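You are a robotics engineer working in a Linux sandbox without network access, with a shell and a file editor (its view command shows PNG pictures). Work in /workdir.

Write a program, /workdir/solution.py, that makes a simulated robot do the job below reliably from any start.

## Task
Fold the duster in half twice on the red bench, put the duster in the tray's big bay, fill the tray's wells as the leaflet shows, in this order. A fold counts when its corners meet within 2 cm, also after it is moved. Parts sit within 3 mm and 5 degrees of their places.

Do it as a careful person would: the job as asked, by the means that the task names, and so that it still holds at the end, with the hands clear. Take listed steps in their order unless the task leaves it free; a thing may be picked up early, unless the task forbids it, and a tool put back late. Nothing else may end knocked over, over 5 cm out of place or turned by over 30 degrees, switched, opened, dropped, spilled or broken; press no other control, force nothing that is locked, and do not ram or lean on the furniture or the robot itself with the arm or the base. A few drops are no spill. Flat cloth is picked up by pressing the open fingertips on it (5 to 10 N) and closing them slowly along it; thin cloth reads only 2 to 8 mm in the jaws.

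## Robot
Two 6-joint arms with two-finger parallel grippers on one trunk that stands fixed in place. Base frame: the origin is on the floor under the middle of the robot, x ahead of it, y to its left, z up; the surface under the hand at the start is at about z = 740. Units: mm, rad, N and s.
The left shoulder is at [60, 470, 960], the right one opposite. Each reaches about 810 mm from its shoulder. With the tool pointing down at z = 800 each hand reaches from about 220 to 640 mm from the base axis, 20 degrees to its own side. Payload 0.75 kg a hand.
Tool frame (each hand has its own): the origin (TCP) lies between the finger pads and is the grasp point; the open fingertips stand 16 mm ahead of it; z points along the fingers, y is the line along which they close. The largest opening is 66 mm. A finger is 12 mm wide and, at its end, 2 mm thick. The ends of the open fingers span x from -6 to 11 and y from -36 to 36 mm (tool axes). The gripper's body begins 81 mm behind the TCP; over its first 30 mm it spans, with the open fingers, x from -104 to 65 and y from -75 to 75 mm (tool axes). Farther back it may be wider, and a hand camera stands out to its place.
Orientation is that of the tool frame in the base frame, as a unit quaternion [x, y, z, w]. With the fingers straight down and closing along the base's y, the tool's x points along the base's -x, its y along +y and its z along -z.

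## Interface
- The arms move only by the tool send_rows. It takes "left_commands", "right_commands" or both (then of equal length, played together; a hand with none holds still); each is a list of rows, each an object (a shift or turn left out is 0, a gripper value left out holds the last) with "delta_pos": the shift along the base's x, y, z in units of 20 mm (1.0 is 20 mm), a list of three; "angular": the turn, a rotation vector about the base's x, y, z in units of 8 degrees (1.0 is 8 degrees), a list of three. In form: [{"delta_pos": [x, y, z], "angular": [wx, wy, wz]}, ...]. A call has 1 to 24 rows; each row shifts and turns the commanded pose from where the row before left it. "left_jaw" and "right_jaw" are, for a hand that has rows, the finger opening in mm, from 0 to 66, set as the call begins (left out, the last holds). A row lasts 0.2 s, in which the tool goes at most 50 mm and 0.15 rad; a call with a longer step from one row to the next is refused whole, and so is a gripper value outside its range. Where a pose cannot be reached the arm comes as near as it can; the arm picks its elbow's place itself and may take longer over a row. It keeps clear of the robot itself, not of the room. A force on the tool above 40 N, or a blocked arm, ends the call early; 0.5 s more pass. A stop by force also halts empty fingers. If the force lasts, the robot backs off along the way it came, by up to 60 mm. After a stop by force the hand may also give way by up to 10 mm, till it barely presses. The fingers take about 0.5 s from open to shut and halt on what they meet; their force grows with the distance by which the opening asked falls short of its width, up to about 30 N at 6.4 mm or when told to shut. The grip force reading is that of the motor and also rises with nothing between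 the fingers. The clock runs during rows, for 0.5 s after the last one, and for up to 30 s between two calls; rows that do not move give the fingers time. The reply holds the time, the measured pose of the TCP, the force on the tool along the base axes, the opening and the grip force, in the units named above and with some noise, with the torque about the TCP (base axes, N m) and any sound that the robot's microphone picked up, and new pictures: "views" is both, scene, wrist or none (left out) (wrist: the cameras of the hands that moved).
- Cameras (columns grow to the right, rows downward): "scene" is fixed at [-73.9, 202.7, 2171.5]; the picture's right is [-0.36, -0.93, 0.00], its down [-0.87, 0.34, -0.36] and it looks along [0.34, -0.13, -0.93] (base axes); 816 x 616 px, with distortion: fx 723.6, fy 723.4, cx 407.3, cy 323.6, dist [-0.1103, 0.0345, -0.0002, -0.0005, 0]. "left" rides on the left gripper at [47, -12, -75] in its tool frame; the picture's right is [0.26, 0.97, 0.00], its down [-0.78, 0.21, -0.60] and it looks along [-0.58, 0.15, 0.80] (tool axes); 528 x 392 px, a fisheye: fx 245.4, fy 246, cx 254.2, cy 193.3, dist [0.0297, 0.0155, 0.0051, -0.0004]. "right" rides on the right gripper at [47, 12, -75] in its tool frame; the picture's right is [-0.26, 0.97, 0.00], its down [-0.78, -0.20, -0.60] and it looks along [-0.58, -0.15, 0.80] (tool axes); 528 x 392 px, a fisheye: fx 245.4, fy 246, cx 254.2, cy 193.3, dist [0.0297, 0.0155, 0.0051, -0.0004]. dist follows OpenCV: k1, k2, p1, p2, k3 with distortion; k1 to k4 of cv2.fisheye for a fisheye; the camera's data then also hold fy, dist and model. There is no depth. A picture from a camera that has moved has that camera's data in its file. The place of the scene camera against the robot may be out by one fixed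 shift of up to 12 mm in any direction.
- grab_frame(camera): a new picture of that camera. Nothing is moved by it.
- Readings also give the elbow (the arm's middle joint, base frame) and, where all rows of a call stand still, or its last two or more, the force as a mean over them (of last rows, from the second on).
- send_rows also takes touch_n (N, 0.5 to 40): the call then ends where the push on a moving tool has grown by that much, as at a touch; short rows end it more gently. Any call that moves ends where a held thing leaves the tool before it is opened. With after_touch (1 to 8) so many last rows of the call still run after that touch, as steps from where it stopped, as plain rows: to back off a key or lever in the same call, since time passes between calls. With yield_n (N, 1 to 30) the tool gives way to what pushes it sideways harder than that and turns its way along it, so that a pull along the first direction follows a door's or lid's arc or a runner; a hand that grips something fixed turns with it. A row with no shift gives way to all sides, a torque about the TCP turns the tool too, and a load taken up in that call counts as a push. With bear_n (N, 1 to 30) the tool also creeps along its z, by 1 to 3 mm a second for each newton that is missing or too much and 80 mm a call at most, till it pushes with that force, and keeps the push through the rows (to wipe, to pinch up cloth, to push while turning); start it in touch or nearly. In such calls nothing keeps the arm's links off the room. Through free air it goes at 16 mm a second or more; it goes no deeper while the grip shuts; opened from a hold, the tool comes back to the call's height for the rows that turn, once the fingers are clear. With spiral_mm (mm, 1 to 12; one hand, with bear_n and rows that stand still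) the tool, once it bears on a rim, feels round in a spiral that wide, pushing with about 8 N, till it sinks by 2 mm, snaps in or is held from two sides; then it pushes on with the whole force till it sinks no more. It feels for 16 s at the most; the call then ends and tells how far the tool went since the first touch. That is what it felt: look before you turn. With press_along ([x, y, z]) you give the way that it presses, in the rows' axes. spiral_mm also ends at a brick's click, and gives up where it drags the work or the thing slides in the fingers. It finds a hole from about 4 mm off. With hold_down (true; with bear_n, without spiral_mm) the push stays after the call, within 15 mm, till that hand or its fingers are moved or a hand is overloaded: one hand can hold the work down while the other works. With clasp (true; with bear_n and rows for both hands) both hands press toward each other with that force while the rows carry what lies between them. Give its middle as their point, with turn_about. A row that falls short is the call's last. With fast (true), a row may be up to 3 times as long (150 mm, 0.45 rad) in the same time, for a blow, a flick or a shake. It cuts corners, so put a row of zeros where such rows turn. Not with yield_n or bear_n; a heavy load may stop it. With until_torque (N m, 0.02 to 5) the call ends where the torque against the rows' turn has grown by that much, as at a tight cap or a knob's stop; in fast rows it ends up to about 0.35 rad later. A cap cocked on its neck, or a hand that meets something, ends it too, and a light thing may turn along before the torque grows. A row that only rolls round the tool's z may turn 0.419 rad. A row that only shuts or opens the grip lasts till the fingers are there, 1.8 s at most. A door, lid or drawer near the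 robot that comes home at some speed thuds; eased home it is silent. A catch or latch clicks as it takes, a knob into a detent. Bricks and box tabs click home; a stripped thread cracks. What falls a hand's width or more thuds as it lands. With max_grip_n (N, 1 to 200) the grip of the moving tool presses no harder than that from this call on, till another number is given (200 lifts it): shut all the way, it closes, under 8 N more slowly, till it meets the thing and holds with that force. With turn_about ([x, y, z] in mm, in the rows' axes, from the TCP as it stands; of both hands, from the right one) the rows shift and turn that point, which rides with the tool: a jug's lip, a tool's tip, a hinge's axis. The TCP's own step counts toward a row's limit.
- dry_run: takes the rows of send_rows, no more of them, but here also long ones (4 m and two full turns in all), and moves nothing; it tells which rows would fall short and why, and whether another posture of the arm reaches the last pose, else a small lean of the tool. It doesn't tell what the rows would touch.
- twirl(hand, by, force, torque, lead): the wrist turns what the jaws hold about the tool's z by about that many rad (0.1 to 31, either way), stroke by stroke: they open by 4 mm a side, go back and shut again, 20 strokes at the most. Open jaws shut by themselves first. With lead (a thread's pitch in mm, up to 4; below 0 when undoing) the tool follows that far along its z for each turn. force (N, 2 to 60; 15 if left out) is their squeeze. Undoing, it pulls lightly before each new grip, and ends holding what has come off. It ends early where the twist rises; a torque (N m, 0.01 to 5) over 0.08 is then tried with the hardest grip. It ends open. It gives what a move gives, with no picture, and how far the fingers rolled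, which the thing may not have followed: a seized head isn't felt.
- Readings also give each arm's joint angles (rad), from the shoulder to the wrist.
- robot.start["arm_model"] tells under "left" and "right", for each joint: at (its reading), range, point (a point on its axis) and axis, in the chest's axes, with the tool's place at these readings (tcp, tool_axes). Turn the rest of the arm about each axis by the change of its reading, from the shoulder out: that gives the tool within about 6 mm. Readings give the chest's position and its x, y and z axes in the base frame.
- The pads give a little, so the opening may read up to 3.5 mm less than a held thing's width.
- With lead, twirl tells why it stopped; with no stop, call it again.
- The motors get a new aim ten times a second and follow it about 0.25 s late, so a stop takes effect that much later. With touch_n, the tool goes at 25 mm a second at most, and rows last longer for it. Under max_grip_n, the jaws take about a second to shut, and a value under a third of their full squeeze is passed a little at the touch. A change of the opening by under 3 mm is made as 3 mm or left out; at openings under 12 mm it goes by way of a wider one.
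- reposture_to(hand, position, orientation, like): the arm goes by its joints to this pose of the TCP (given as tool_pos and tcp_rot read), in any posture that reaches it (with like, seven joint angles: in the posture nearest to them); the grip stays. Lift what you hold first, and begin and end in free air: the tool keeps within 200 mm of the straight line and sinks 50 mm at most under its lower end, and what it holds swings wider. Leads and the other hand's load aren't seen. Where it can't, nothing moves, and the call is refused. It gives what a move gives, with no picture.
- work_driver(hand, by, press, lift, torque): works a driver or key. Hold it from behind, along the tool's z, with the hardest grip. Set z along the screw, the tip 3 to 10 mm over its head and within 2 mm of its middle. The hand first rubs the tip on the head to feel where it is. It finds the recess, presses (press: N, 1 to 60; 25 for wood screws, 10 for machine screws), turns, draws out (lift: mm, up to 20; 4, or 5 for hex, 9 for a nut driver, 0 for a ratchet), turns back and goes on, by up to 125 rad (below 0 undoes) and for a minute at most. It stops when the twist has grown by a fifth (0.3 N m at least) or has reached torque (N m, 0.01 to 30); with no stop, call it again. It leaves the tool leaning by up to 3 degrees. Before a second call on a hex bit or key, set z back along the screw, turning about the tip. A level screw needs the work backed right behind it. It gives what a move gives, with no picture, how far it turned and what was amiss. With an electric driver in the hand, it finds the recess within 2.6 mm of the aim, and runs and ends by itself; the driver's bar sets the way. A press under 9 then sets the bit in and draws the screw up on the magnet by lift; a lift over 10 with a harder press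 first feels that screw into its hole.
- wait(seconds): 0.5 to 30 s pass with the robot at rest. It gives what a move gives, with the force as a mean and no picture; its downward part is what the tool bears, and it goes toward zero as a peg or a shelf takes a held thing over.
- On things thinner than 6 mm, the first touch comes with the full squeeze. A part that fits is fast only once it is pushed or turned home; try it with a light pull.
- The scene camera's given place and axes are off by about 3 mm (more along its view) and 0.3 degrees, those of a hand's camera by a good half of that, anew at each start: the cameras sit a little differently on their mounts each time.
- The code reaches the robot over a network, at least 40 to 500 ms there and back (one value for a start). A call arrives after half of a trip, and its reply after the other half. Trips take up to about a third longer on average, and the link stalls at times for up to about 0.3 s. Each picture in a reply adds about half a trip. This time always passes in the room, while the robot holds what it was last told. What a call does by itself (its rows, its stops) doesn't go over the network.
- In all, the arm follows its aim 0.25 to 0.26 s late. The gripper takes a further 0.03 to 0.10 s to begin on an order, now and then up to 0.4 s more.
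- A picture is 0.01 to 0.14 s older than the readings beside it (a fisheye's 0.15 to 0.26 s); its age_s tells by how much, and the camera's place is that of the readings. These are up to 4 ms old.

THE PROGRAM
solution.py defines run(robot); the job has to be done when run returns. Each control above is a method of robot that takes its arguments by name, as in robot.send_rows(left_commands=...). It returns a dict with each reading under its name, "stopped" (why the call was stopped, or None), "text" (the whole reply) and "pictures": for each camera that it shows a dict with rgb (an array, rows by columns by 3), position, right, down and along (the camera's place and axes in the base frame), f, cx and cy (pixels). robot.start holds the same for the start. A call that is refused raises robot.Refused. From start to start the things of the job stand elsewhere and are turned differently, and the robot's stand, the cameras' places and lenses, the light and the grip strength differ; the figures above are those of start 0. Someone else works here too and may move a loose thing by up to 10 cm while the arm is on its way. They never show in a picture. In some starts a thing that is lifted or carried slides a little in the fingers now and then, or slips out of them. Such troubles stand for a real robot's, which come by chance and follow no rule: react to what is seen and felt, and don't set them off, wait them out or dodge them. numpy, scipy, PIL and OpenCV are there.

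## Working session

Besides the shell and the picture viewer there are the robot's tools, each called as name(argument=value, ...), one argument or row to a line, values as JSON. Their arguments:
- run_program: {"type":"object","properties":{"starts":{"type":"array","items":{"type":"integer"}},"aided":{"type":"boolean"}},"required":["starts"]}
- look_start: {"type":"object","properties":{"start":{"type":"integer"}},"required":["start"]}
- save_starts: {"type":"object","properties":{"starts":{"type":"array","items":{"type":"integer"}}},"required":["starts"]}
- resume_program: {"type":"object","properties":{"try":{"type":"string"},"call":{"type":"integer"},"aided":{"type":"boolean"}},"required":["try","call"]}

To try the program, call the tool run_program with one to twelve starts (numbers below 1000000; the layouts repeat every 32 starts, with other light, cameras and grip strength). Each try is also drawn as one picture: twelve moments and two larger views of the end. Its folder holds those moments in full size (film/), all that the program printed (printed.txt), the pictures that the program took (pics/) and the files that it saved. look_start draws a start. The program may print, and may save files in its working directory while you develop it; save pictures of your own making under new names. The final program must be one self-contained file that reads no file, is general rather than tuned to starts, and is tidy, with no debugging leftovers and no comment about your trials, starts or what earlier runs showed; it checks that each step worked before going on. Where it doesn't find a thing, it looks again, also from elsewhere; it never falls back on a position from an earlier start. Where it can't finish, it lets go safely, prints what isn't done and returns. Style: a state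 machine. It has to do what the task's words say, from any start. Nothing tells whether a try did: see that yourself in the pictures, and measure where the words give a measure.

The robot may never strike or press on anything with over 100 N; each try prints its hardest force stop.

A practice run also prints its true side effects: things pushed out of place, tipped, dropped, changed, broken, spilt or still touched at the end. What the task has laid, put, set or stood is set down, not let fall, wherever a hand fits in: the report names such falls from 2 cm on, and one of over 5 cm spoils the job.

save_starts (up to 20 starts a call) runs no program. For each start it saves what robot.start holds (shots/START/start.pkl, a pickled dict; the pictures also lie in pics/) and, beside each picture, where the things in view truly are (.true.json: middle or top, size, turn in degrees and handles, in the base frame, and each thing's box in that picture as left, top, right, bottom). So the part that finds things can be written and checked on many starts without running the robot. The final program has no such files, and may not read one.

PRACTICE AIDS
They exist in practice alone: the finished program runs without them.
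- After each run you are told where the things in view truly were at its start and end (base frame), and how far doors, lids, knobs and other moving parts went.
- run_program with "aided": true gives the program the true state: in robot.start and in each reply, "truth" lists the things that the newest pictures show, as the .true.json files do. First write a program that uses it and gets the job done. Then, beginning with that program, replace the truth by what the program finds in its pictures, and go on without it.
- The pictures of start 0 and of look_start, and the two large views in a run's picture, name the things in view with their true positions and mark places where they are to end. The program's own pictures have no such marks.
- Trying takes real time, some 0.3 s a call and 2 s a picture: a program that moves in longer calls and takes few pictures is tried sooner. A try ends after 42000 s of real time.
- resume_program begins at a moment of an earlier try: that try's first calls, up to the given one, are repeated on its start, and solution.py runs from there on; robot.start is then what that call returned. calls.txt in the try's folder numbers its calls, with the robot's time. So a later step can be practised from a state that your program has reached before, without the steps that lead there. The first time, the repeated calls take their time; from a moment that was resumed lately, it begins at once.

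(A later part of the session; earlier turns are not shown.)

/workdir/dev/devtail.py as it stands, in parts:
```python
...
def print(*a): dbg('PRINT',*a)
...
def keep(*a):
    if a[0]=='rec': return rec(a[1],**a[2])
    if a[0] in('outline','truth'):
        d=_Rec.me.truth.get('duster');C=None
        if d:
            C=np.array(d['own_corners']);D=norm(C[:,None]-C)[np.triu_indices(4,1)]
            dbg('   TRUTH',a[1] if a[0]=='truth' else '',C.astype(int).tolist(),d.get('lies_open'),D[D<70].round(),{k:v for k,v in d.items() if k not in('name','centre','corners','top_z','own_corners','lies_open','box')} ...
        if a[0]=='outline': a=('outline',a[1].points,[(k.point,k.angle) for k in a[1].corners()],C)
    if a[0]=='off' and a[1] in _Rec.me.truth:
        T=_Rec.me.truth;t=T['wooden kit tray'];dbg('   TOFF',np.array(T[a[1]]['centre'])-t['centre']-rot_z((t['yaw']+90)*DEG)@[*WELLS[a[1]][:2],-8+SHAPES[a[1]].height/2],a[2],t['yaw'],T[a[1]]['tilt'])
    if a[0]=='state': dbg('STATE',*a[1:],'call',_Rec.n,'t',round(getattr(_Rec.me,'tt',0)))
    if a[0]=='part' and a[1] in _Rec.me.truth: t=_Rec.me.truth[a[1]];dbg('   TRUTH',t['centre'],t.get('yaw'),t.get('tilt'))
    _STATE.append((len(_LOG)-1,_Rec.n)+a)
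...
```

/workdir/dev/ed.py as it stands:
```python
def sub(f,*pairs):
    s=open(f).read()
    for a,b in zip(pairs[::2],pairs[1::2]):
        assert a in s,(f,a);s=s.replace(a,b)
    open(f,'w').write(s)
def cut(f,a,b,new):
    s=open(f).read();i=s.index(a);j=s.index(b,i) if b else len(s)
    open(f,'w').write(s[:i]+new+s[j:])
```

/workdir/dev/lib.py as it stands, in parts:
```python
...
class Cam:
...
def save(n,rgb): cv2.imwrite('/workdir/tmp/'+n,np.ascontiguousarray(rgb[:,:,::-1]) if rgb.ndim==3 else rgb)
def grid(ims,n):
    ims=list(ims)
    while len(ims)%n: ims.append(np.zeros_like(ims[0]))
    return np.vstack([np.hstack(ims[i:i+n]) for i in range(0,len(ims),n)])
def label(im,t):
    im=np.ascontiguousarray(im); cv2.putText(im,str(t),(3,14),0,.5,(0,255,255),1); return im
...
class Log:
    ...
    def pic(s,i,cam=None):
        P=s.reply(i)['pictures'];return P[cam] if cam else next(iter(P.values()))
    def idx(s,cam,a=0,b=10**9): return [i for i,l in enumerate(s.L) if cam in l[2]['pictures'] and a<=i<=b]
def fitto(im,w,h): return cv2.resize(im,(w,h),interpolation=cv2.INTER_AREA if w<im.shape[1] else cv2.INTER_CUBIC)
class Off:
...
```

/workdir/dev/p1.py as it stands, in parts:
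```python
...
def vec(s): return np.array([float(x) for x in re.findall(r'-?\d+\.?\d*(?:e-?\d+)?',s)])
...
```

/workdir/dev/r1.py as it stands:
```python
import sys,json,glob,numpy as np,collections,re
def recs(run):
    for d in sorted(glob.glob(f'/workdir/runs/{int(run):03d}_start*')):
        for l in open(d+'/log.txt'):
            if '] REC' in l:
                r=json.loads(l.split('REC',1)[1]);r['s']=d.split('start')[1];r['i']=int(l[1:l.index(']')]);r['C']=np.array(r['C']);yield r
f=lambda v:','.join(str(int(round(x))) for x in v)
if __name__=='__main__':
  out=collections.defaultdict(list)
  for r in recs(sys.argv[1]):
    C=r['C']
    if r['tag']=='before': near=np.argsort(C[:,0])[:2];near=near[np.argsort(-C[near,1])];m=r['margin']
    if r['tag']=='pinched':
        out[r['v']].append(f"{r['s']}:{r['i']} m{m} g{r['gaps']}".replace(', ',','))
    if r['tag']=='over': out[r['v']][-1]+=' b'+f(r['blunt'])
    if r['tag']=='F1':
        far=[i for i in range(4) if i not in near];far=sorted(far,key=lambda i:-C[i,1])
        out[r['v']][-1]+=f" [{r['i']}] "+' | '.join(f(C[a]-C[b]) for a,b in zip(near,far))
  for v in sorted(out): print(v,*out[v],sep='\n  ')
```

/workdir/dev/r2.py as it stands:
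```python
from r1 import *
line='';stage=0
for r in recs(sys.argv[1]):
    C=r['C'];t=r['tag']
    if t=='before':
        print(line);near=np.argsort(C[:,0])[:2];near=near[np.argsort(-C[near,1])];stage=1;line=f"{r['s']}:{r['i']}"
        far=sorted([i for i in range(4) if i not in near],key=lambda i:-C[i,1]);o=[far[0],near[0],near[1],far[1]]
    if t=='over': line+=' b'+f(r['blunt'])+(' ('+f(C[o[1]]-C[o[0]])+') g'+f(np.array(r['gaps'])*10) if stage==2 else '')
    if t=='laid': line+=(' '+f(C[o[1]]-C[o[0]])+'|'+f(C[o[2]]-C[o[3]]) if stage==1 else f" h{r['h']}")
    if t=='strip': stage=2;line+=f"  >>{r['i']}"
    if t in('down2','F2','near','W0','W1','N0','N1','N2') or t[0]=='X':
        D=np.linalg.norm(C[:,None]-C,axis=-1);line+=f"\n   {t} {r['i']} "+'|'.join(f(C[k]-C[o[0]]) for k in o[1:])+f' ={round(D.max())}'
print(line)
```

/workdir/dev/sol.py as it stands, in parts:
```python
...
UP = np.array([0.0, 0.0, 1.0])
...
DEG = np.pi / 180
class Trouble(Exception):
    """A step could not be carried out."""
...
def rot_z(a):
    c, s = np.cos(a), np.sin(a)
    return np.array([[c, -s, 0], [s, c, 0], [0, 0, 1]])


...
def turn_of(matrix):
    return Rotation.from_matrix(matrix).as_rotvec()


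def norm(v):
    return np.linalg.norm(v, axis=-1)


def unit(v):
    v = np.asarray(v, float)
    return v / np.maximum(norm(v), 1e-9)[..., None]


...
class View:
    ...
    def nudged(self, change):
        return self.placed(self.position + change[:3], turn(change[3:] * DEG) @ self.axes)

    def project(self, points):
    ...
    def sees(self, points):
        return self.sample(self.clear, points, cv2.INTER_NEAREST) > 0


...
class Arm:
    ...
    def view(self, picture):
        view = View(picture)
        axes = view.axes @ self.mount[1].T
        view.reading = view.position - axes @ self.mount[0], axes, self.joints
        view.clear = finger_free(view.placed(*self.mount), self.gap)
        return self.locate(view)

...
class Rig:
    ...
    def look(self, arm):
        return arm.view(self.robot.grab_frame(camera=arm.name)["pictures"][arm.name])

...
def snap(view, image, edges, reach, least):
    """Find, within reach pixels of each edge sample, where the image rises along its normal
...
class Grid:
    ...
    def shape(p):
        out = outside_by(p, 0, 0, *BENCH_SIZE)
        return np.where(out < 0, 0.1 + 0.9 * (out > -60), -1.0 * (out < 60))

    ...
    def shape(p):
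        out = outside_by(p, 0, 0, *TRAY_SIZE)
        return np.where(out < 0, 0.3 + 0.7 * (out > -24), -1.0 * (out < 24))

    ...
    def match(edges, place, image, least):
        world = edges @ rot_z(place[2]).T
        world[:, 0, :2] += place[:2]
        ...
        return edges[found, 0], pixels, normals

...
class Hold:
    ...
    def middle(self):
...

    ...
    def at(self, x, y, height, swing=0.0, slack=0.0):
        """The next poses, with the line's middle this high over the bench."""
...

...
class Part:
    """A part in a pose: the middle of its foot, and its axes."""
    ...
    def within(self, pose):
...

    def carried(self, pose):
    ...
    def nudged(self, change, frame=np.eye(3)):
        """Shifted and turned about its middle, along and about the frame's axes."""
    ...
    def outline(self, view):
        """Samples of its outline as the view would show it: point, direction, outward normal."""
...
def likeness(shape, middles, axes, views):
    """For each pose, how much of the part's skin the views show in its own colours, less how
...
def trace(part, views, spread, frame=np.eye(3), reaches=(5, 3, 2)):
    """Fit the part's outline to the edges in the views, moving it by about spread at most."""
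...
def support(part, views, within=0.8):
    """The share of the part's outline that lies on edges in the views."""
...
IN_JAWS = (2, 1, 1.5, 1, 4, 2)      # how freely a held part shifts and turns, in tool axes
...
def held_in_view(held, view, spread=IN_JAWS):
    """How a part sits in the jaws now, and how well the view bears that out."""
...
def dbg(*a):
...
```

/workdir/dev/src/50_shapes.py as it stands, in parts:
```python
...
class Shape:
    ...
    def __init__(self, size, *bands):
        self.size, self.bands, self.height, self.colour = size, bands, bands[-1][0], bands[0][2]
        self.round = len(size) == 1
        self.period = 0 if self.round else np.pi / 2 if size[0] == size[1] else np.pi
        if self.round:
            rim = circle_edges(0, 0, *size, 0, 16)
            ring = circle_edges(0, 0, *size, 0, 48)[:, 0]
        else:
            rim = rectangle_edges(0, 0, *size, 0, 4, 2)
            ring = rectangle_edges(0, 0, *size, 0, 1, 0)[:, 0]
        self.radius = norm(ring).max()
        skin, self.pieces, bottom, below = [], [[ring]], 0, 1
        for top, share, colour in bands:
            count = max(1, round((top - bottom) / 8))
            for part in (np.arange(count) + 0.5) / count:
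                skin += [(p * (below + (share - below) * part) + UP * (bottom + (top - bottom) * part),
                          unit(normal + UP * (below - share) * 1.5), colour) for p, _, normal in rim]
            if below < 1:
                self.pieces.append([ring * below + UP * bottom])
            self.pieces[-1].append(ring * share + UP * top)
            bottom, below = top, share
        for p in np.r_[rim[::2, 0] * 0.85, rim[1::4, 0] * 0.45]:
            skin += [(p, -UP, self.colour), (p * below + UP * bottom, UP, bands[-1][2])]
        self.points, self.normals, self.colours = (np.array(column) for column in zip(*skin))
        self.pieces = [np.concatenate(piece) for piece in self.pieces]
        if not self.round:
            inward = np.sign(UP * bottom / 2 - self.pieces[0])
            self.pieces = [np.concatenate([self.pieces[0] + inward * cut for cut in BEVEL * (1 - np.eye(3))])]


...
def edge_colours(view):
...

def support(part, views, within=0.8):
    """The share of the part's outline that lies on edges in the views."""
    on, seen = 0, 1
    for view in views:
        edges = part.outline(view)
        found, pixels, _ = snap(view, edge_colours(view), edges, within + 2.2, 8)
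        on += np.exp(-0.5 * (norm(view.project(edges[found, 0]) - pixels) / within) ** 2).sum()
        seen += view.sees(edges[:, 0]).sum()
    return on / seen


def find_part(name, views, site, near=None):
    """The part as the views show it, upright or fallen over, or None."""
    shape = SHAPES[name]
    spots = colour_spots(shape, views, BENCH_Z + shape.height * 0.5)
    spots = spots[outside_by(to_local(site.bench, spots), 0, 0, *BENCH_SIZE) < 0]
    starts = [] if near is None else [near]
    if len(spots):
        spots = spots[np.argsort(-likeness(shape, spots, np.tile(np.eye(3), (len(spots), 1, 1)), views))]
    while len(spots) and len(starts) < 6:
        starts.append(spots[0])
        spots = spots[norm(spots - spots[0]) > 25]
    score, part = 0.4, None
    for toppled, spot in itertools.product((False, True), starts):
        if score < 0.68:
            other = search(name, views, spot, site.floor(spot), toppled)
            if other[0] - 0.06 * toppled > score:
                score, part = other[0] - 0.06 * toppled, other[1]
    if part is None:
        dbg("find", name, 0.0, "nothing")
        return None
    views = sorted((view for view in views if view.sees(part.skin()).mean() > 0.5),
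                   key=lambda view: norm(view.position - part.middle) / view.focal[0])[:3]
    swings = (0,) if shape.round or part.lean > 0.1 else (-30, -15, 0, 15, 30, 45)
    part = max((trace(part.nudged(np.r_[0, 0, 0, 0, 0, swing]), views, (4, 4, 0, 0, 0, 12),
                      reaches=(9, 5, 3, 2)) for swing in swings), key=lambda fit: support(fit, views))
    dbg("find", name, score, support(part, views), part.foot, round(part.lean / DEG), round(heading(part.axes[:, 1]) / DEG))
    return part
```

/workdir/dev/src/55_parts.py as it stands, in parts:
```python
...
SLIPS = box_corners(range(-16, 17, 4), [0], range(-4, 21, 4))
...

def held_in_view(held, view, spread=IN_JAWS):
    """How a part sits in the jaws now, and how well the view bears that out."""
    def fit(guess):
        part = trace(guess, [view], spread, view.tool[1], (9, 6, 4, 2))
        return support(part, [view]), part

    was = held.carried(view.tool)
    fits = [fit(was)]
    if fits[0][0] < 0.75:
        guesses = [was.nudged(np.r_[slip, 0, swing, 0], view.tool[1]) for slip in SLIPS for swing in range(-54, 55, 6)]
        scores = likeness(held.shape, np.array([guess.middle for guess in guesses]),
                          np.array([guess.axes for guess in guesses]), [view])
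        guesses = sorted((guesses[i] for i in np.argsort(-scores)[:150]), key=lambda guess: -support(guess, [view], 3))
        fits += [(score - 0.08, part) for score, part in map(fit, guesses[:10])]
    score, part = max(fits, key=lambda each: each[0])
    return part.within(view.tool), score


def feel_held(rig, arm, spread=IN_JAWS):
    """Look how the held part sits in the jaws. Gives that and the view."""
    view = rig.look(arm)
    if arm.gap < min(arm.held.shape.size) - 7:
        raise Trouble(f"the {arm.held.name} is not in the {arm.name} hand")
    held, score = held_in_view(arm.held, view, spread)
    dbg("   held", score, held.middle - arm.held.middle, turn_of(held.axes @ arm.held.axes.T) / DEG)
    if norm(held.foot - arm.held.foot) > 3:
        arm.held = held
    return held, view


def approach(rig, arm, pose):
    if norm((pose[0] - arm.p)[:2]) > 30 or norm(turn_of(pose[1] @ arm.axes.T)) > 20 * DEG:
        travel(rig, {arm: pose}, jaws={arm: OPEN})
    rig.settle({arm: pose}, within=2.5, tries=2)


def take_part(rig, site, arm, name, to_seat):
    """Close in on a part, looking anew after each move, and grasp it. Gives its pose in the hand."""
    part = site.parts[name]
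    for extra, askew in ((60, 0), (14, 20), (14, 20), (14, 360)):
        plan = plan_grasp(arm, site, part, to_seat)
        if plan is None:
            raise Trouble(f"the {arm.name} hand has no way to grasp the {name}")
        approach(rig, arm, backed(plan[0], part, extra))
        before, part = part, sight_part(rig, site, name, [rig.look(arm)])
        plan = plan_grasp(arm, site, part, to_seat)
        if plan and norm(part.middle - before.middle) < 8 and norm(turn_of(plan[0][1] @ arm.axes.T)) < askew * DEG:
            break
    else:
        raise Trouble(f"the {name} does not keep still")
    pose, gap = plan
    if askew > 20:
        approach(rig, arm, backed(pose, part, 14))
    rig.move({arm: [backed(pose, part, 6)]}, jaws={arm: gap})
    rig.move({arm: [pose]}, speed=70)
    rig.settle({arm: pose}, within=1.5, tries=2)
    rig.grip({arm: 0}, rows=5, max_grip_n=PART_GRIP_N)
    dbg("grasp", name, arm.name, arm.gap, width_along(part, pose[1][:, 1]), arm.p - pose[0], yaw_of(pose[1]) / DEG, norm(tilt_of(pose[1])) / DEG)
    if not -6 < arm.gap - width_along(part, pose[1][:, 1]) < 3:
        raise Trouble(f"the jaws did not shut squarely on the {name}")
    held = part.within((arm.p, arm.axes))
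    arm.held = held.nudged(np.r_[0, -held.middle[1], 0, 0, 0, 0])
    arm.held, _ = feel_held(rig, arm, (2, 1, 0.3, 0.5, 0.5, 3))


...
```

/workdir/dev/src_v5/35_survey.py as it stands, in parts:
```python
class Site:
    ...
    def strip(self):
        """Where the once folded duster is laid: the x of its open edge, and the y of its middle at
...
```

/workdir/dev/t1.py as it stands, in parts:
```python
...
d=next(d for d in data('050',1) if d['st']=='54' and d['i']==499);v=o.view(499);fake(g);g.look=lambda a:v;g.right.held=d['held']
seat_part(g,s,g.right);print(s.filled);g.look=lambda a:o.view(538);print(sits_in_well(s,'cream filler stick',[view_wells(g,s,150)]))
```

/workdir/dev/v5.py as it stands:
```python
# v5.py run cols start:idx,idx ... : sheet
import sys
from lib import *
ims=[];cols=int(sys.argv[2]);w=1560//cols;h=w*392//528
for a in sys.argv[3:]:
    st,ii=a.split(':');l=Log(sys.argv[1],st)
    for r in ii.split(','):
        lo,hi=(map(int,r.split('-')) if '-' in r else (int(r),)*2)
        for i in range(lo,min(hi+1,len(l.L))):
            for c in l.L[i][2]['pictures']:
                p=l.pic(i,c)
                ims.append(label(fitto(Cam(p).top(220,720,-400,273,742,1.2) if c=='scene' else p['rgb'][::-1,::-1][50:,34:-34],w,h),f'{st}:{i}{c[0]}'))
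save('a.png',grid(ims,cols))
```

```bash
cd /workdir/dev; python3 r2.py 054 | grep -v "down2\|W0\| X " | cut -c1-200; for d in ../runs/054_*; do echo "${d#*start}: $(grep -h "PRINT\|Error" $d/log.txt | sed 's/PRINT //; s/filler stick//; s/the //g' | cut -c1-60 | tr '\n' ';')"; done
```

```text
69:139 b-1,1 5,-5,8|-4,2,1  >>169 b0 (5,-6,8) g40,23
   F2 194 6,-2,5|-1,-11,15|4,-20,18 =27
   W1 213 5,-1,4|-2,3,8|1,-6,11 =13
   near 245 5,-1,5|16,-2,10|17,-16,12 =26
70:205 b3,-1 10,3,1|0,5,9  >>235 b6 (10,3,3) g46,23
   F2 259 6,4,0|0,-17,17|1,-21,19 =32
   W1 276 4,5,0|0,-3,8|-1,-6,11 =16
   near 305 4,3,1|7,-2,11|4,-8,13 =16
71:190 b-2,0 7,-6,2|9,-6,0  >>220 b-1 (6,-7,2) g20,20
   F2 245 2,-5,1|-4,0,16|6,-13,18 =23
   W1 262 2,-5,1|1,21,7|2,-2,17 =27
   near 291 2,-7,1|0,14,10|2,-7,17 =23
75:197 b-1,-1 5,-4,1|-6,4,1  >>228 b2 (7,-4,0) g28,22
   F2 253 5,-1,0|-2,-6,15|4,-18,16 =24
   W1 270 6,0,0|-2,4,5|3,0,12 =12
   near 300 5,1,1|12,1,7|15,-10,11 =21
77:199 b-1,0 6,3,0|-7,4,2  >>230 b5 (7,1,0) g94,22
   F2 260 6,1,0|-5,14,6|171,-109,3 =215
   W1 277 5,3,-1|-1,27,-1|166,-110,2 =216
   near 307 3,-2,0|1,19,1|158,-127,11 =215
78:319 b7,1 -12,4,-3|6,12,14  >>349 b3 (-14,1,-2) g21,21
   F2 376 -13,0,-1|1,11,0|3,-1,5 =18
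   W1 394 -10,-1,1|1,8,2|-4,-9,4 =18
   near 424 -5,0,1|7,5,2|0,-11,7 =18
80:149 b2,0 4,-7,3|-6,5,6  >>179 b-1 (5,-7,1) g22,20
   F2 204 4,-5,1|-2,-3,3|8,-30,18 =36
   W1 222 4,-5,1|-3,-3,4|3,-20,19 =28
   near 249 5,-2,0|-4,-5,3|-1,-26,18 =32
81:265 b0,3 -6,-8,7|-6,8,2  >>295 b2 (-6,-6,5) g22,26
   F2 325 -11,-1,4|22,11,21|19,-13,23 =39
   W1 342 -11,6,1|19,24,13|6,-3,10 =37
   near 373 -9,4,3|28,4,16|4,-13,10 =39
   near 383 -9,4,3|28,4,16|4,-13,10 =39
   near 393 -9,4,3|28,4,16|4,-13,10 =39
   near 403 -9,4,3|28,4,16|4,-13,10 =39
   near 413 -9,4,3|28,4,16|4,-13,10 =39
   near 423 -9,4,3|28,4,16|4,-13,10 =39
82:154 b-1,0 4,-3,7|-5,5,0  >>184 b7 (6,-4,8) g51,22
   F2 214 4,-1,3|-1,1,19|4,-10,20 =23
   W1 233 4,-1,1|-1,5,7|1,3,13 =13
   near 263 5,-2,2|15,1,10|15,-4,15 =22
83:263 b0,2 6,1,9|-2,10,8  >>293 b2 (7,2,8) g22,47
   F2 320 9,4,4|-5,-11,6|-1,-27,24 =38
   W1 337 9,6,1|-7,-14,2|-7,-14,7 =26
   near 366 10,2,4|-9,-23,4|-10,-25,9 =34
84:138 b1,0 6,1,7|-2,7,3  >>168 b8 (7,2,7) g28,21
   F2 192 6,2,1|-6,-11,20|0,-21,23 =32
   W1 209 5,2,1|-9,-7,3|-6,-12,12 =21
   near 238 8,0,4|-7,-10,6|-8,-22,11 =28
87:156 b0,-1 -6,-2,-1|5,8,8  >>187 b2 (-6,-3,-1) g20,33
   F2 216 -7,-2,0|0,11,4|0,-4,13 =17
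   W1 234 -6,-1,0|-1,15,1|-8,1,5 =17
   near 263 -6,1,1|7,23,1|1,10,4 =26
69: [542] hand_over: there is no room to stand black ;[569] hand_over: there is no room to stand black ;[596] hand_over: there is no room to stand black ;[623] hand_over: there is no room to stand black ;[651] hand_over: black  does not keep still;[723] hand_over: right hand has no way to grasp black ;[734] Not done: black  is not in its well;
70: [624] The kit is packed.;
71: [600] seat: tray is not where it was;[654] The kit is packed.;
75: [573] hand_over: right hand has no way to grasp black ;[642] The kit is packed.;
77: [354] shake_out: right hand does not hold duster;[469] Not done: duster is not folded and in big bay; beeswax;
78: [191] shake_out: right hand can't get at duster's corner;[260] spread: left hand does not hold duster;[424] Not done: duster is not folded and in big bay; beeswax;
80: [91] shake_out: duster could not be lifted;[578] The kit is packed.;
81: [184] shake_out: right hand does not hold duster;[206] shake_out: right hand does not hold duster;[375] stow: right hand can't get at duster's corner;[385] stow: right hand can't get at duster's corner;[395] stow: right hand can't get at duster's corner;[405] stow: right hand can't get at duster's corner;[415] stow: right hand can't get at duster's corner;[423] Not done: duster is not folded and in big bay; beeswax;
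82: [545] hand_over: right hand has no way to grasp black ;[560] hand_over: right hand has no way to grasp black ;[572] hand_over: right hand has no way to grasp black ;[584] hand_over: right hand has no way to grasp black ;[596] hand_over: right hand has no way to grasp black ;[608] hand_over: right hand has no way to grasp black ;[620] hand_over: right hand has no way to grasp black ;[632] hand_over: right hand has no way to grasp black ;[643] Not done: black  is not in its well;
83: [202] shake_out: right hand can't get at duster's corner;[688] seat: red  could not be carried: right hand out of rea;[720] hand_over: there is no room to stand red ;[748] hand_over: there is no room to stand red ;[776] hand_over: there is no room to stand red ;[793] Not done: red  is not in its well; black filler stick ;
84: [411] seat: right hand has no way to grasp cork rubber;[596] seat: tray is not where it was;[619] hand_over: right hand has no way to grasp black ;[631] hand_over: right hand has no way to grasp black ;[643] hand_over: right hand has no way to grasp black ;[655] hand_over: right hand has no way to grasp black ;[667] hand_over: right hand has no way to grasp black ;[679] hand_over: right hand has no way to grasp black ;[691] hand_over: right hand has no way to grasp black ;[702] Not done: black  is not in its well;
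87: [511] hand_over: there is no room to stand red ;[540] hand_over: there is no room to stand red ;[571] hand_over: there is no room to stand red ;[602] hand_over: there is no room to stand red ;[634] hand_over: there is no room to stand red ;[663] hand_over: there is no room to stand red ;[718] seat: red  has swung too far in jaws;[740] Not done: red  is not in its well; black filler stick ;
```

```bash
cd /workdir/dev && cat > r10.py <<'E'
# corner changes after a call
import sys
from lib import *
for a in sys.argv[2:]:
    st,i0=a.split(':');l=Log(sys.argv[1],st);last=None;out=[]
    for i,x in list(enumerate(l.L))[int(i0):]:
        for t in x[2].get('truth') or []:
            if t['name']=='duster':
                C=np.array(t['own_corners'])
                if last is None or abs(C-last).max()>3:
                    if last is not None: k=abs(C-last).max(1).argmax();out.append(f"{i}:{k}{(C-last)[k].astype(int).tolist()}".replace(' ',''))
                    last=C
    print(st,*out)
E
python3 r10.py 054 70:305 80:249 83:366 84:238 69:245 71:291; show(){ awk -F'[][]' -v a=$2 -v b=$3 '$2>=a && $2<=b' ../runs/054_start$1/log.txt | grep -v " off \[\|  tray \[" | cut -c1-130 | sed 's/filler stick//; s/  */ /g'; }; show 69 495 530; show 75 540 566
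```

```text
70 381:1[-25,-50,-3]
80 330:3[-42,-50,3]
83 445:2[-10,-18,0]
84 332:1[-7,-7,-1]
69
71 366:1[-13,-7,0]
[499] grasp red right 16.80 18.00 [-0.2 -1.2 -1.7] 31.39 0.00
[500] held 0.93 [0.1 0.3 0. ] [-0.1 -0.1 0.5]
[500] carry 6 [14, 14, 14, 14, 14, 14, 14, 48, 48, 48, 48, 48, 48]
[502] held 0.79 [-0.1 -0.2 0. ] [-0.2 0.3 -0.5]
[502] TOFF [15. 0. 37.] [15.1 -0.1 36.9] -90.00 0
[508] in [ 0. -0.3 -3.9] [1.4 1.2 2.2]
[509] in [ 0. -0.3 -8.6] [0.6 0.8 1.1]
[510] in [ 0.2 -0.2 -15.6] [1.2 0.8 4.9]
[513] sits red 0.84 0.72 [ 0.2 -1.2 -0.6] 1.48
[513] TRUTH [373.0, -269.0, 776.0] -180.00 0
[513] STATE next_part red call 513 t 857
[513] STATE hand_over black call 513 t 857
[516] find black 0.77 0.77 [475.4 518.5 740. ] 0 165
[518] find black 0.80 0.71 [475.5 518.6 740. ] 0 167
[521] grasp black left 16.80 18.00 [ 0.4 -0.7 0.6] -13.32 10.00
[522] held 0.72 [-8.5 0.1 8. ] [ -0.1 -30.9 -0.7]
[522] carry 7 [17, 17, 17, 17, 17, 17, 17, 16, 16, 16, 16, 16, 16, 15, 15, 15, 15, 15, 15, 14, 14, 14, 14, 14, 14, 14]
[525] held 0.79 [0. 0.4 0.1] [-0.4 -0.4 0.1]
[525] set down [-14.5 0.8 54.4] [116.3 114.7 21.2] [373.1 -20. 740. ]
[528] down [-1.3 0.5 -3. ] [-3.7 4.9 1.3]
[540] grasp red left 17.10 18.00 [ 0.4 -1. 0.5] -17.40 10.00
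[541] held 0.79 [-0.5 0.6 -0.1] [0.3 0.2 0.1]
[541] carry 9 [14, 14, 14, 14, 14, 14, 14, 14, 14, 14, 14, 14, 14, 14, 14, 14, 14, 14, 14, 14]
[543] held 0.78 [-0.4 -0.1 0.4] [ 0. 0.7 -0.7]
[543] set down [ 8.7 0.4 47.8] [-122.2 -120.8 11.4] [378.6 -20. 740. ]
[545] down [ 0.3 -0.1 -0.4] [ 1.1 -1.2 5.1]
[548] find red 0.83 0.74 [378.9 -20.3 740. ] 0 127
[548] STATE next_part red call 548 t 944
[548] STATE seat red call 548 t 944
[553] find red 0.78 0.83 [377.9 -19. 740. ] 0 125
[556] find red 0.82 0.77 [377.3 -19. 740. ] 0 123
[559] grasp red right 17.10 18.00 [ 0.4 -1. -1. ] 33.11 0.00
[560] held 0.86 [-0.3 0.1 -0. ] [-0. 0.1 0.5]
[560] carry 10 [14, 14, 14, 14, 14, 14, 14, 14, 14, 14, 14, 48, 48, 48, 48, 48, 48]
[562] held 0.91 [ 0. -0.2 -0.1] [ 0.1 0.6 -0.5]
[562] TOFF [14. -2. 36.] [14.9 -1.9 36.7] -90.00 1
```

```bash
cd /workdir/dev && cat > p8.py <<'E'
from p1 import *
def helds(run):
  for d in sorted(glob.glob(f'/workdir/runs/{run}_start*')):
    st=d.split('start')[1];o=None
    for l in open(d+'/log.txt'):
        m=re.match(r'\[(\d+)\] +(find|grasp|held|set down|off) ([a-z ]*)',l)
        if not m: continue
        i=int(m[1])
        if m[2]=='find' and 'nothing' not in l: v=vec(l)[1:];name=m[3].strip();part=Part(name,v[2:5],rot_z((v[6]-90)*DEG));up=v[5]==0
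        if m[2]=='grasp':
            o=o or Off(run,st);o.at(i);R=o.rig.right if ' right ' in l else o.rig.left;held=part.within((R.p,R.axes));held=held.nudged(np.r_[0,-held.middle[1],0,0,0,0]);n=0
        if m[2] in(('held',) if run>'053' else ('set down','off')) and up and n<2:
            n+=1;T={t['name']:t for t in o.l.L[i][2]['truth']}
            if name in T: yield dict(st=st,i=i,n=n,name=name,held=held,view=o.view(i),T=T[name],o=o)
def draw(v,parts,t):
    im=cv2.resize(np.uint8(np.clip(v.rgb*1.8,0,255)),None,fx=2,fy=2,interpolation=cv2.INTER_CUBIC)
    for p,c in zip(parts,((0,255,0),(255,255,0))):
        e=p.outline(v)[:,0]
        for q in v.project(e[v.sees(e)>0]): cv2.circle(im,tuple(np.int32((q*2+.5)*16)),16,c,-1,cv2.LINE_AA,4)
    return label(im[150:500,370:680],t)
if __name__=='__main__':
  ims=[]
  for d in helds('054'):
    v=d['view'];was=d['held'].carried(v.tool);p=trace(was,[v],IN_JAWS,v.tool[1],(9,6,4,2));L=lambda p:likeness(p.shape,p.middle[None],p.axes[None],[v])[0]
    if support(p,[v])<.75:
        q=held_in_view(d['held'],v)[0].carried(v.tool)
        if norm(q.foot-was.foot)>3:
            print(d['st'],d['i'],d['n'],d['name'][:5],'%.2f %.2f | %.2f %.2f'%(support(p,[v]),L(p),support(q,[v]),L(q)),(q.middle-was.middle).round(),round(q.lean/DEG),d['T']['tilt'],round(was.middle[2]-d['T']['centre'][2]))
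            ims.append(draw(v,[p,q],f"{d['st']}:{d['i']}"))
  save('a.png',grid(ims[:10],5))
E
python3 p8.py
```

```text
69 522 1 black 0.67 0.66 | 0.88 0.66 [ 9. -3. -7.] 31 0 0
71 69 1 red f 0.74 0.74 | 0.86 0.65 [10. -1. -7.] 30 0 0
71 367 2 soap  0.43 0.40 | 0.87 0.82 [ -1.   0. -12.] 1 1 11
71 576 1 black 0.71 0.62 | 0.80 0.68 [ 9. -3. -7.] 31 0 1
71 578 2 black 0.72 0.66 | 0.84 0.65 [  4.   3. -10.] 1 30 -1
78 86 1 black 0.73 0.45 | 0.89 0.51 [ 14.  -5. -14.] 31 0 0
80 558 2 black 0.70 0.52 | 0.87 0.62 [ 1.  1. -8.] 8 8 9
83 111 1 black 0.71 0.67 | 0.87 0.61 [10. -1. -6.] 32 0 0
83 658 1 red f 0.70 0.73 | 0.84 0.54 [10.  1. -6.] 32 0 0
84 522 1 red f 0.73 0.77 | 0.87 0.70 [ 8.  4. -7.] 30 0 0
87 491 1 red f 0.73 0.74 | 0.86 0.57 [ 11.   1. -10.] 32 1 0
```

View /workdir/tmp/a.png

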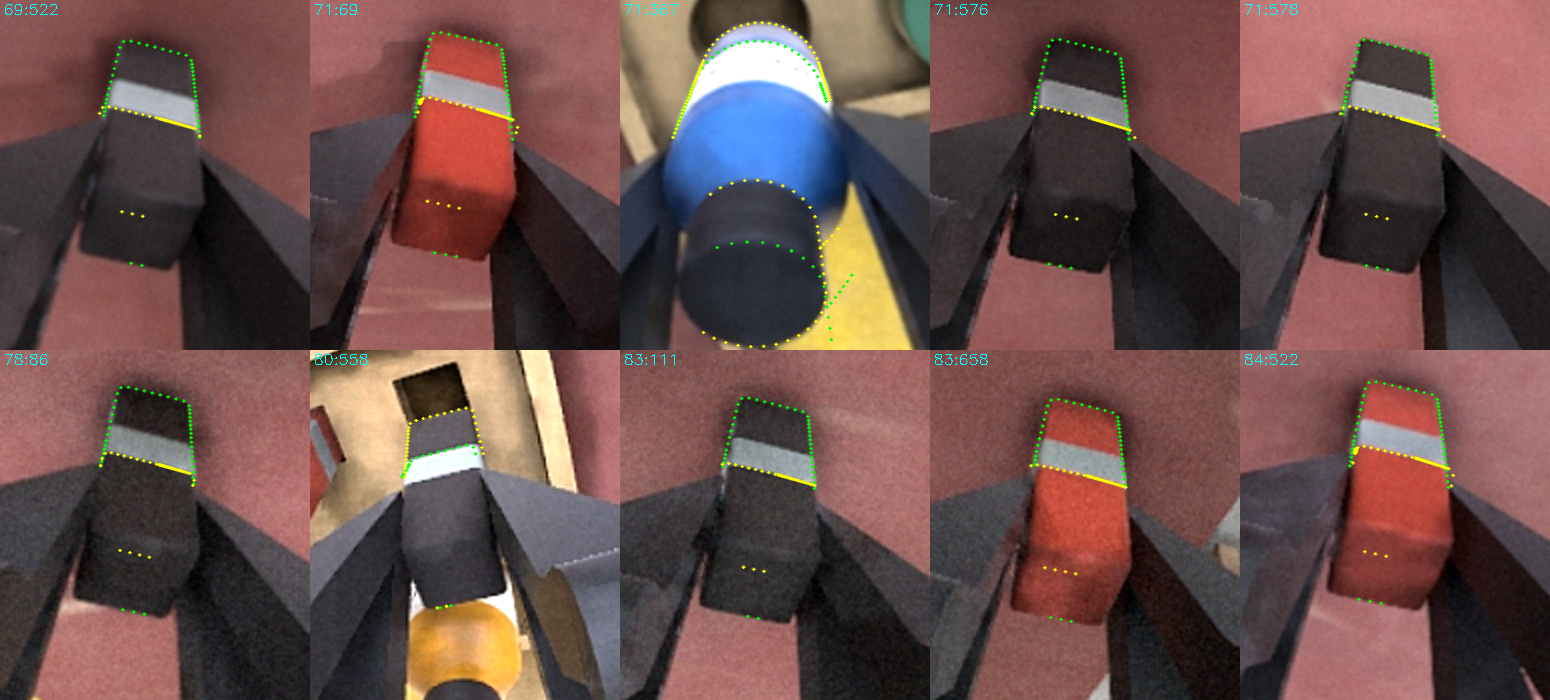

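```bash
cd /workdir/dev && cat > e2.py <<'E'
from ed import *
sub('src/50_shapes.py','''        if not self.round:
            inward''','''        self.seams = np.reshape([(p * share + UP * top, way, normal)
                                 for (top, share, colour), above in zip(bands, bands[1:]) if colour != above[2]
                                 for p, way, normal in rim], (-1, 3, 3))
        if not self.round:
            inward''')
cut('src/50_shapes.py','def support','def find_part','''def on_edges(view, edges, within=0.8):
    """How well each sample lies on an edge in the view, from 0 to 1."""
    found, pixels, _ = snap(view, edge_colours(view), edges, within + 2.2, 8)
    fit = np.zeros(len(edges))
    fit[found] = np.exp(-0.5 * (norm(view.project(edges[found, 0]) - pixels) / within) ** 2)
    return fit


def support(part, views):
    """The share of the part's outline that lies on edges in the views."""
    outlines = {view: part.outline(view) for view in views}
    return (sum(on_edges(view, edges).sum() for view, edges in outlines.items())
            / (1 + sum(view.sees(edges[:, 0]).sum() for view, edges in outlines.items())))


def explained(part, view, within):
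    """The pixels of edge that its outline and seams account for, less a price on those they miss."""
    seams = part.shape.seams @ part.axes.T
    seams[:, 0] += part.foot
    seams = seams[(unit(view.position - seams[:, 0]) * seams[:, 2]).sum(1) > 0.15]
    edges = np.r_[part.outline(view), seams, seams]
    lengths = 2 * norm(view.project(edges[:, 0] + edges[:, 1]) - view.project(edges[:, 0]))
    return lengths @ (on_edges(view, edges, within) - 0.4 * view.sees(edges[:, 0]))


''')
cut('src/55_parts.py','def held_in_view','def approach','''def held_in_view(held, view):
    """How a part sits in the jaws now, where it may have slid or swung."""
    was = held.carried(view.tool)
    guesses = [was.nudged(np.r_[slip, 0, swing, 0], view.tool[1]) for slip in SLIPS for swing in range(-54, 55, 6)]
    scores = likeness(held.shape, np.array([guess.middle for guess in guesses]),
                      np.array([guess.axes for guess in guesses]), [view])
    guesses = sorted((guesses[i] for i in np.argsort(-scores)[:200]), key=lambda guess: -explained(guess, view, 3))
    fits = [trace(guess, [view], IN_JAWS, view.tool[1], (9, 6, 4, 2)) for guess in [was] + guesses[:12]]
    scores = [explained(fit, view, 1.2) for fit in fits]
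    dbg("   explained", scores[0], max(scores))
    return fits[np.argmax(scores) if max(scores) > 1.2 * scores[0] + 8 else 0].within(view.tool)


def feel_held(rig, arm):
    """Look how the held part sits in the jaws. Gives that and the view."""
    view = rig.look(arm)
    if arm.gap < min(arm.held.shape.size) - 7:
        raise Trouble(f"the {arm.held.name} is not in the {arm.name} hand")
    held = held_in_view(arm.held, view)
    dbg("   held", held.middle - arm.held.middle, turn_of(held.axes @ arm.held.axes.T) / DEG)
    if norm(held.foot - arm.held.foot) > 3:
        arm.held = held
    return held, view


''')
sub('src/55_parts.py','''    arm.held = held.nudged(np.r_[0, -held.middle[1], 0, 0, 0, 0])
    arm.held, _ = feel_held(rig, arm, (2, 1, 0.3, 0.5, 0.5, 3))
''','''    view = rig.look(arm)
    part = held.nudged(np.r_[0, -held.middle[1], 0, 0, 0, 0]).carried(view.tool)
    arm.held = trace(part, [view], (2, 1, 0.3, 0.5, 0.5, 3), view.tool[1], (9, 6, 4, 2)).within(view.tool)
    dbg("   held")
''')
E
python3 e2.py; ./build.sh; cat > p9.py <<'E'
from p8 import *
last=[0]
sol.dbg=lambda *a: last.__setitem__(0,a)
R=[]
for d in helds(sys.argv[1]):
    if sys.argv[1]=='054' and d['n']==1 and 'stick' not in d['name'] or sys.argv[1]=='050' and d['n']>1: continue
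    v=d['view'];was=d['held'].carried(v.tool);q=held_in_view(d['held'],v).carried(v.tool);a,b=last[0][1:]
    if norm(q.foot-was.foot)>3.5 or d['T']['tilt']>6: print(d['st'],d['i'],d['n'],d['name'][:5],round(a),round(b),(q.middle-was.middle).round(),round(q.lean/DEG),d['T']['tilt'],round(was.middle[2]-d['T']['centre'][2]))
    else: R.append((round(b-1.2*a),round(a)))
print(len(R),sorted(R)[-5:])
E
python3 p9.py 054 > /tmp/o1 & python3 p9.py 050; wait; cat /tmp/o1
```

```text
36 129 1 beesw 169 170 [ 0. -0. -5.] 4 0 8
36 457 1 oil b 197 200 [ 1. -0. -4.] 1 1 4
36 873 1 soap  -44 191 [  6.   0. -17.] 4 4 17
39 127 1 soap  165 206 [ 1.  0. -5.] 1 1 6
42 445 1 cork  -63 180 [-11.   0.  -3.] 46 46 4
130 [(-3, 92), (-2, 82), (-1, 89), (4, 76), (7, 98)]
69 525 2 black 76 80 [ 0.  1. -0.] 31 31 -2
69 693 1 black 75 82 [0. 0. 0.] 1 180 0
69 695 2 black 88 88 [0. 0. 0.] 25 155 -1
70 405 2 oil b 200 205 [ 0. -0. -4.] 1 1 3
71 367 2 soap  28 197 [ -1.   0. -13.] 1 1 11
71 578 2 black 79 89 [ 0.  1. -0.] 31 30 -1
71 632 1 black 74 74 [ 0.  0. -0.] 1 180 0
71 634 2 black 63 63 [ 0. -0. -0.] 0 179 0
78 88 2 black 110 116 [1. 1. 0.] 30 30 2
80 558 2 black 18 82 [ 1.  1. -8.] 8 8 9
82 88 2 oil b 114 193 [ 2. -0. -8.] 1 0 8
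82 435 2 cork  129 130 [-0. -0. -6.] 3 3 6
83 661 2 red f 91 91 [0. 1. 1.] 31 30 -1
84 567 2 black 92 92 [0. 1. 0.] 30 30 -1
87 494 2 red f 65 103 [-0.  0.  3.] 30 30 -1
220 [(7, 89), (12, 68), (12, 96), (25, 104), (48, 93)]
```

```bash
cd /workdir/dev && cat > show.sh <<'E'
#!/bin/bash
# show.sh run start from to [exclude]
awk -F'[][]' -v a=$3 -v b=$4 '$2>=a && $2<=b' /workdir/runs/$1_start$2/log.txt | grep -v " off \[\|  tray \[\|${5:-zzzz}" | sed 's/ filler stick//; s/  */ /g; s/ call .*//' | cut -c1-${W:-130}
E
chmod +x show.sh; ./show.sh 054 69 529 569 "carry\|down"; echo; grep -h "find black" ../runs/054_start82/log.txt | head -5;  grep -h "find black" ../runs/054_start75/log.txt | head -4; echo; ./show.sh 054 84 575 619 "sits\|TRUTH";./show.sh 054 84 403 411
```

```text
[531] find black 0.80 0.89 [416.6 -8.2 749. ] 90 54
[531] STATE next_part black
[531] STATE hand_over black
[535] find black 0.75 0.78 [416.2 -7.2 749. ] 90 -9
[537] find black 0.57 0.72 [416.4 -7. 749. ] 90 171
[541] grasp black right 16.80 18.00 [-0.4 -0. 0.2] 34.48 35.00
[542] held 0.67 [ 0.1 -0.1 0.1] [ 0.2 -0.3 -0.2]
[542] PRINT hand_over: there is no room to stand the black
[548] STATE find_parts black
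[559] find black 0.62 0.93 [414.2 -10.7 749. ] 90 57
[559] STATE next_part None
[559] STATE hand_over black
[563] find black 0.76 0.87 [413.9 -10. 749. ] 90 -33
[565] find black 0.67 0.74 [414. -9.9 749. ] 90 -167
[568] grasp black right 16.80 18.00 [0.4 0.2 0.4] 34.23 35.00
[569] held 0.86 [-0.3 0.1 0. ] [ 0.1 -0.2 -0.2]
[569] PRINT hand_over: there is no room to stand the black

[38] find black filler stick 0.42 0.17 [ 820.3 -209.1  740. ] 0 156
[559] find black filler stick 0.51 0.24 [ 431.1 -290.1  764. ] 0 101
[571] find black filler stick 0.50 0.27 [ 433.4 -290.6  764. ] 0 161
[583] find black filler stick 0.49 0.31 [ 434.  -290.4  764. ] 0 140
[595] find black filler stick 0.42 0.36 [ 431.  -287.2  748. ] 0 106
[38] find black filler stick 0.51 0.26 [ 741.8 -228.2  740. ] 0 166
[587] find black filler stick 0.52 0.80 [672.2 160.9 740. ] 0 90
[590] find black filler stick 0.72 0.88 [671.4 162.  740. ] 0 91
[593] find black filler stick 0.88 0.78 [671.6 162.2 740. ] 0 92

[577] find black 0.63 0.72 [354.5 -18.6 749. ] 90 119
[582] find black 0.86 0.78 [398.1 15.4 749. ] 90 -173
[587] find black 0.54 0.72 [398. 15.9 749. ] 90 103
[592] grasp black right 16.80 18.00 [-1.5 2.9 1.4] 41.40 35.00
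[593] held 0.84 [-0.1 0. -0. ] [-0.1 -0. -0.9]
[593] carry 9 [23, 22, 21, 21, 20, 20, 20, 19, 18, 18, 51, 64, 81, 80, 80]
[596] held 0.89 [-0.3 -0.1 0.6] [-0.2 -0.1 0.1]
[596] PRINT seat: the tray is not where it was
[597] >> stopped in row 6 (right hand): the force on the tool changed by as much as was asked; the commanded pose now lies on the 
[602] STATE check_wells black
[607] STATE find_parts black
[618] find black 0.75 0.65 [ 333.6 -222.7 773. ] 90 80
[618] STATE next_part None
[618] STATE hand_over black
[619] PRINT hand_over: the right hand has no way to grasp the black
[619] STATE find_parts black
[403] find cork rubber 0.90 0.88 [376.3 -20.5 740. ] 0 -146
[403] STATE next_part cork rubber
[403] STATE seat cork rubber
[408] find cork rubber 0.79 0.93 [375.1 -19.2 740. ] 0 -147
[411] find cork rubber 0.41 0.00 [ 422.3 -372.4 764. ] 0 -159
[411] PRINT seat: the right hand has no way to grasp the cork rubber
```

```bash
cd /workdir/dev && W=220 ./show.sh 054 69 226 245 "REC\|frame\|see "; python3 v5.py 054 5 69:221-224,235,242 83:342-345,363 84:214-217,235 
```

```text
[229] close look right [-3. -1.2 0. ] 95
[231] press [('r', 7, np.float64(-0.2), np.float64(742.5))]
[232] press [('r', 10, np.float64(0.2), np.float64(742.6))]
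[233] pressed [('r', 164, 21, array([1.7, 0.8, 1.6]), array([-6., -8., 10.]), '')]
[235] pinched [2.6] [array([473.2, -43.7, 751. ])]
[239] STATE check_bay None
[245] TRUTH [[513, -231, 749], [530, -247, 761], [529, -233, 759], [518, -232, 754]] 0.25 [26. 19. 7. 14. 20. 12.] 
[245] bay -11.02
[245] STATE next_part None
[245] STATE hand_over beeswax tin
```

View /workdir/tmp/a.png

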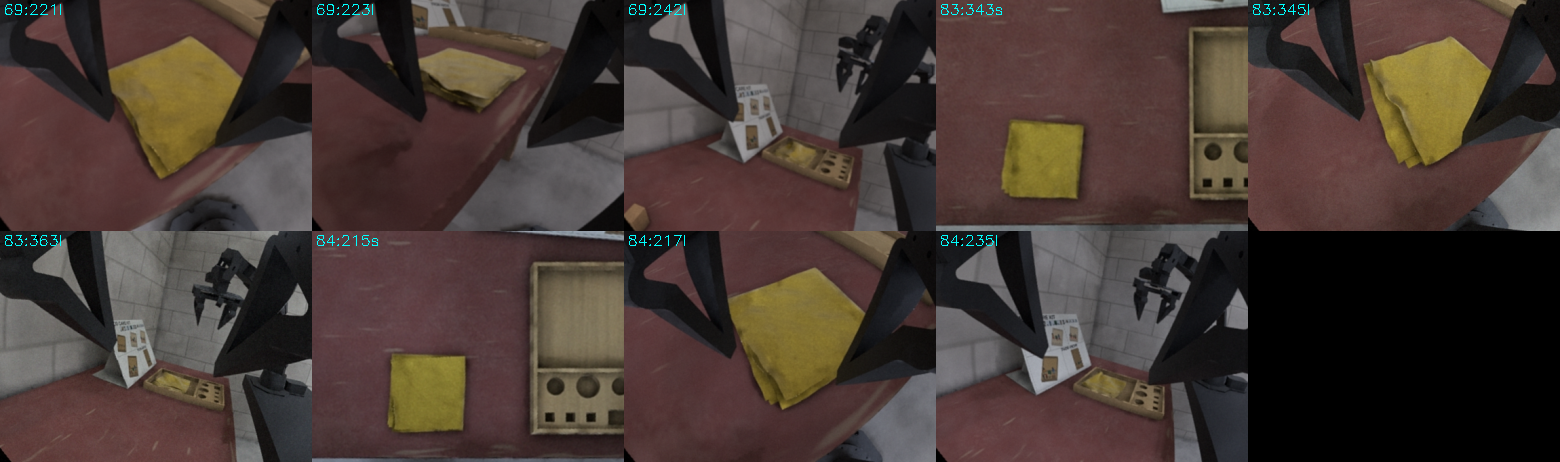

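```bash
cd /workdir/dev && cat > v9.py <<'E'
import sys,json
from lib import *
ims=[[],[],[]]
for st in sys.argv[2:]:
    l=Log(sys.argv[1],st);i0=[s[0] for s in l.S if s[2]=='state' and s[3]=='stow'][0];i1=[s[0] for s in l.S if s[2]=='state' and s[3]=='check_bay'][0]
    for k,(i,c) in enumerate(((l.idx('scene',0,i0)[-1],'scene'),(l.idx('right',i0,i1)[-1],'right'),(l.idx('scene',i1)[0],'scene'))):
        m=[t for t in l.L[i][2]['truth'] if t['name']=='duster'][0]['centre']
        ims[k].append(label(fitto(Cam(l.pic(i,c)).top(m[0]-120,m[0]+120,m[1]-120,m[1]+120,750,.8) if c=='scene' else l.pic(i,c)['rgb'][::-1,::-1][20:,80:-80],260,260),f'{st}:{i}'))
save('a.png',np.uint8(np.clip(grid(sum(ims,[]),len(ims[0]))*1.3,0,255)))
E
python3 v9.py 054 69 75 82 83 84 87; grep -h -A30 "STATE stow" ../runs/054_*/log.txt | grep "pressed\|pinched" | cut -c1-40 | paste - - | sed 's/  */ /g'
```

```text
[233] pressed [('r', 164, 21, array([	[235] pinched [2.6] [array([473.2, -4
[293] pressed [('r', 111, 14, array([	[295] pinched [2.6] [array([451.6, -3
[279] pressed [('r', 131, 7, array([-	[281] pinched [3.4] [array([414.3, -2
[287] pressed [('r', 113, 22, array([	[289] pinched [2.0] [array([450.1, -1
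[294] pressed [('r', 164, 14, array([	[296] pinched [3.2] [array([457.6, -3
[318] pressed [('r', -48, 0, array([ 	[320] pinched [2.3] [array([ 473.8, -
[334] pressed [('l', -7, 0, array([-2	[336] pinched [1.4] [array([341.1, -2
[411] pressed [('r', 168, 21, array([	[413] pinched [3.1] [array([453.4, -1
[238] pressed [('r', -67, 29, array([	[240] pinched [2.7] [array([447.1, -2
[360] pressed [('r', 164, 7, array([0	[362] pinched [3.0] [array([424.9, -3
[251] pressed [('r', 173, 29, array([	[253] pinched [2.6] [array([466.4, -1
[354] pressed [('r', 131, 0, array([1	[356] pinched [2.5] [array([439.3, -4
[226] pressed [('r', 124, 14, array([	[228] pinched [2.3] [array([436.2, -3
[252] pressed [('r', -70, 21, array([	[254] pinched [2.9] [array([462.6, -2
```

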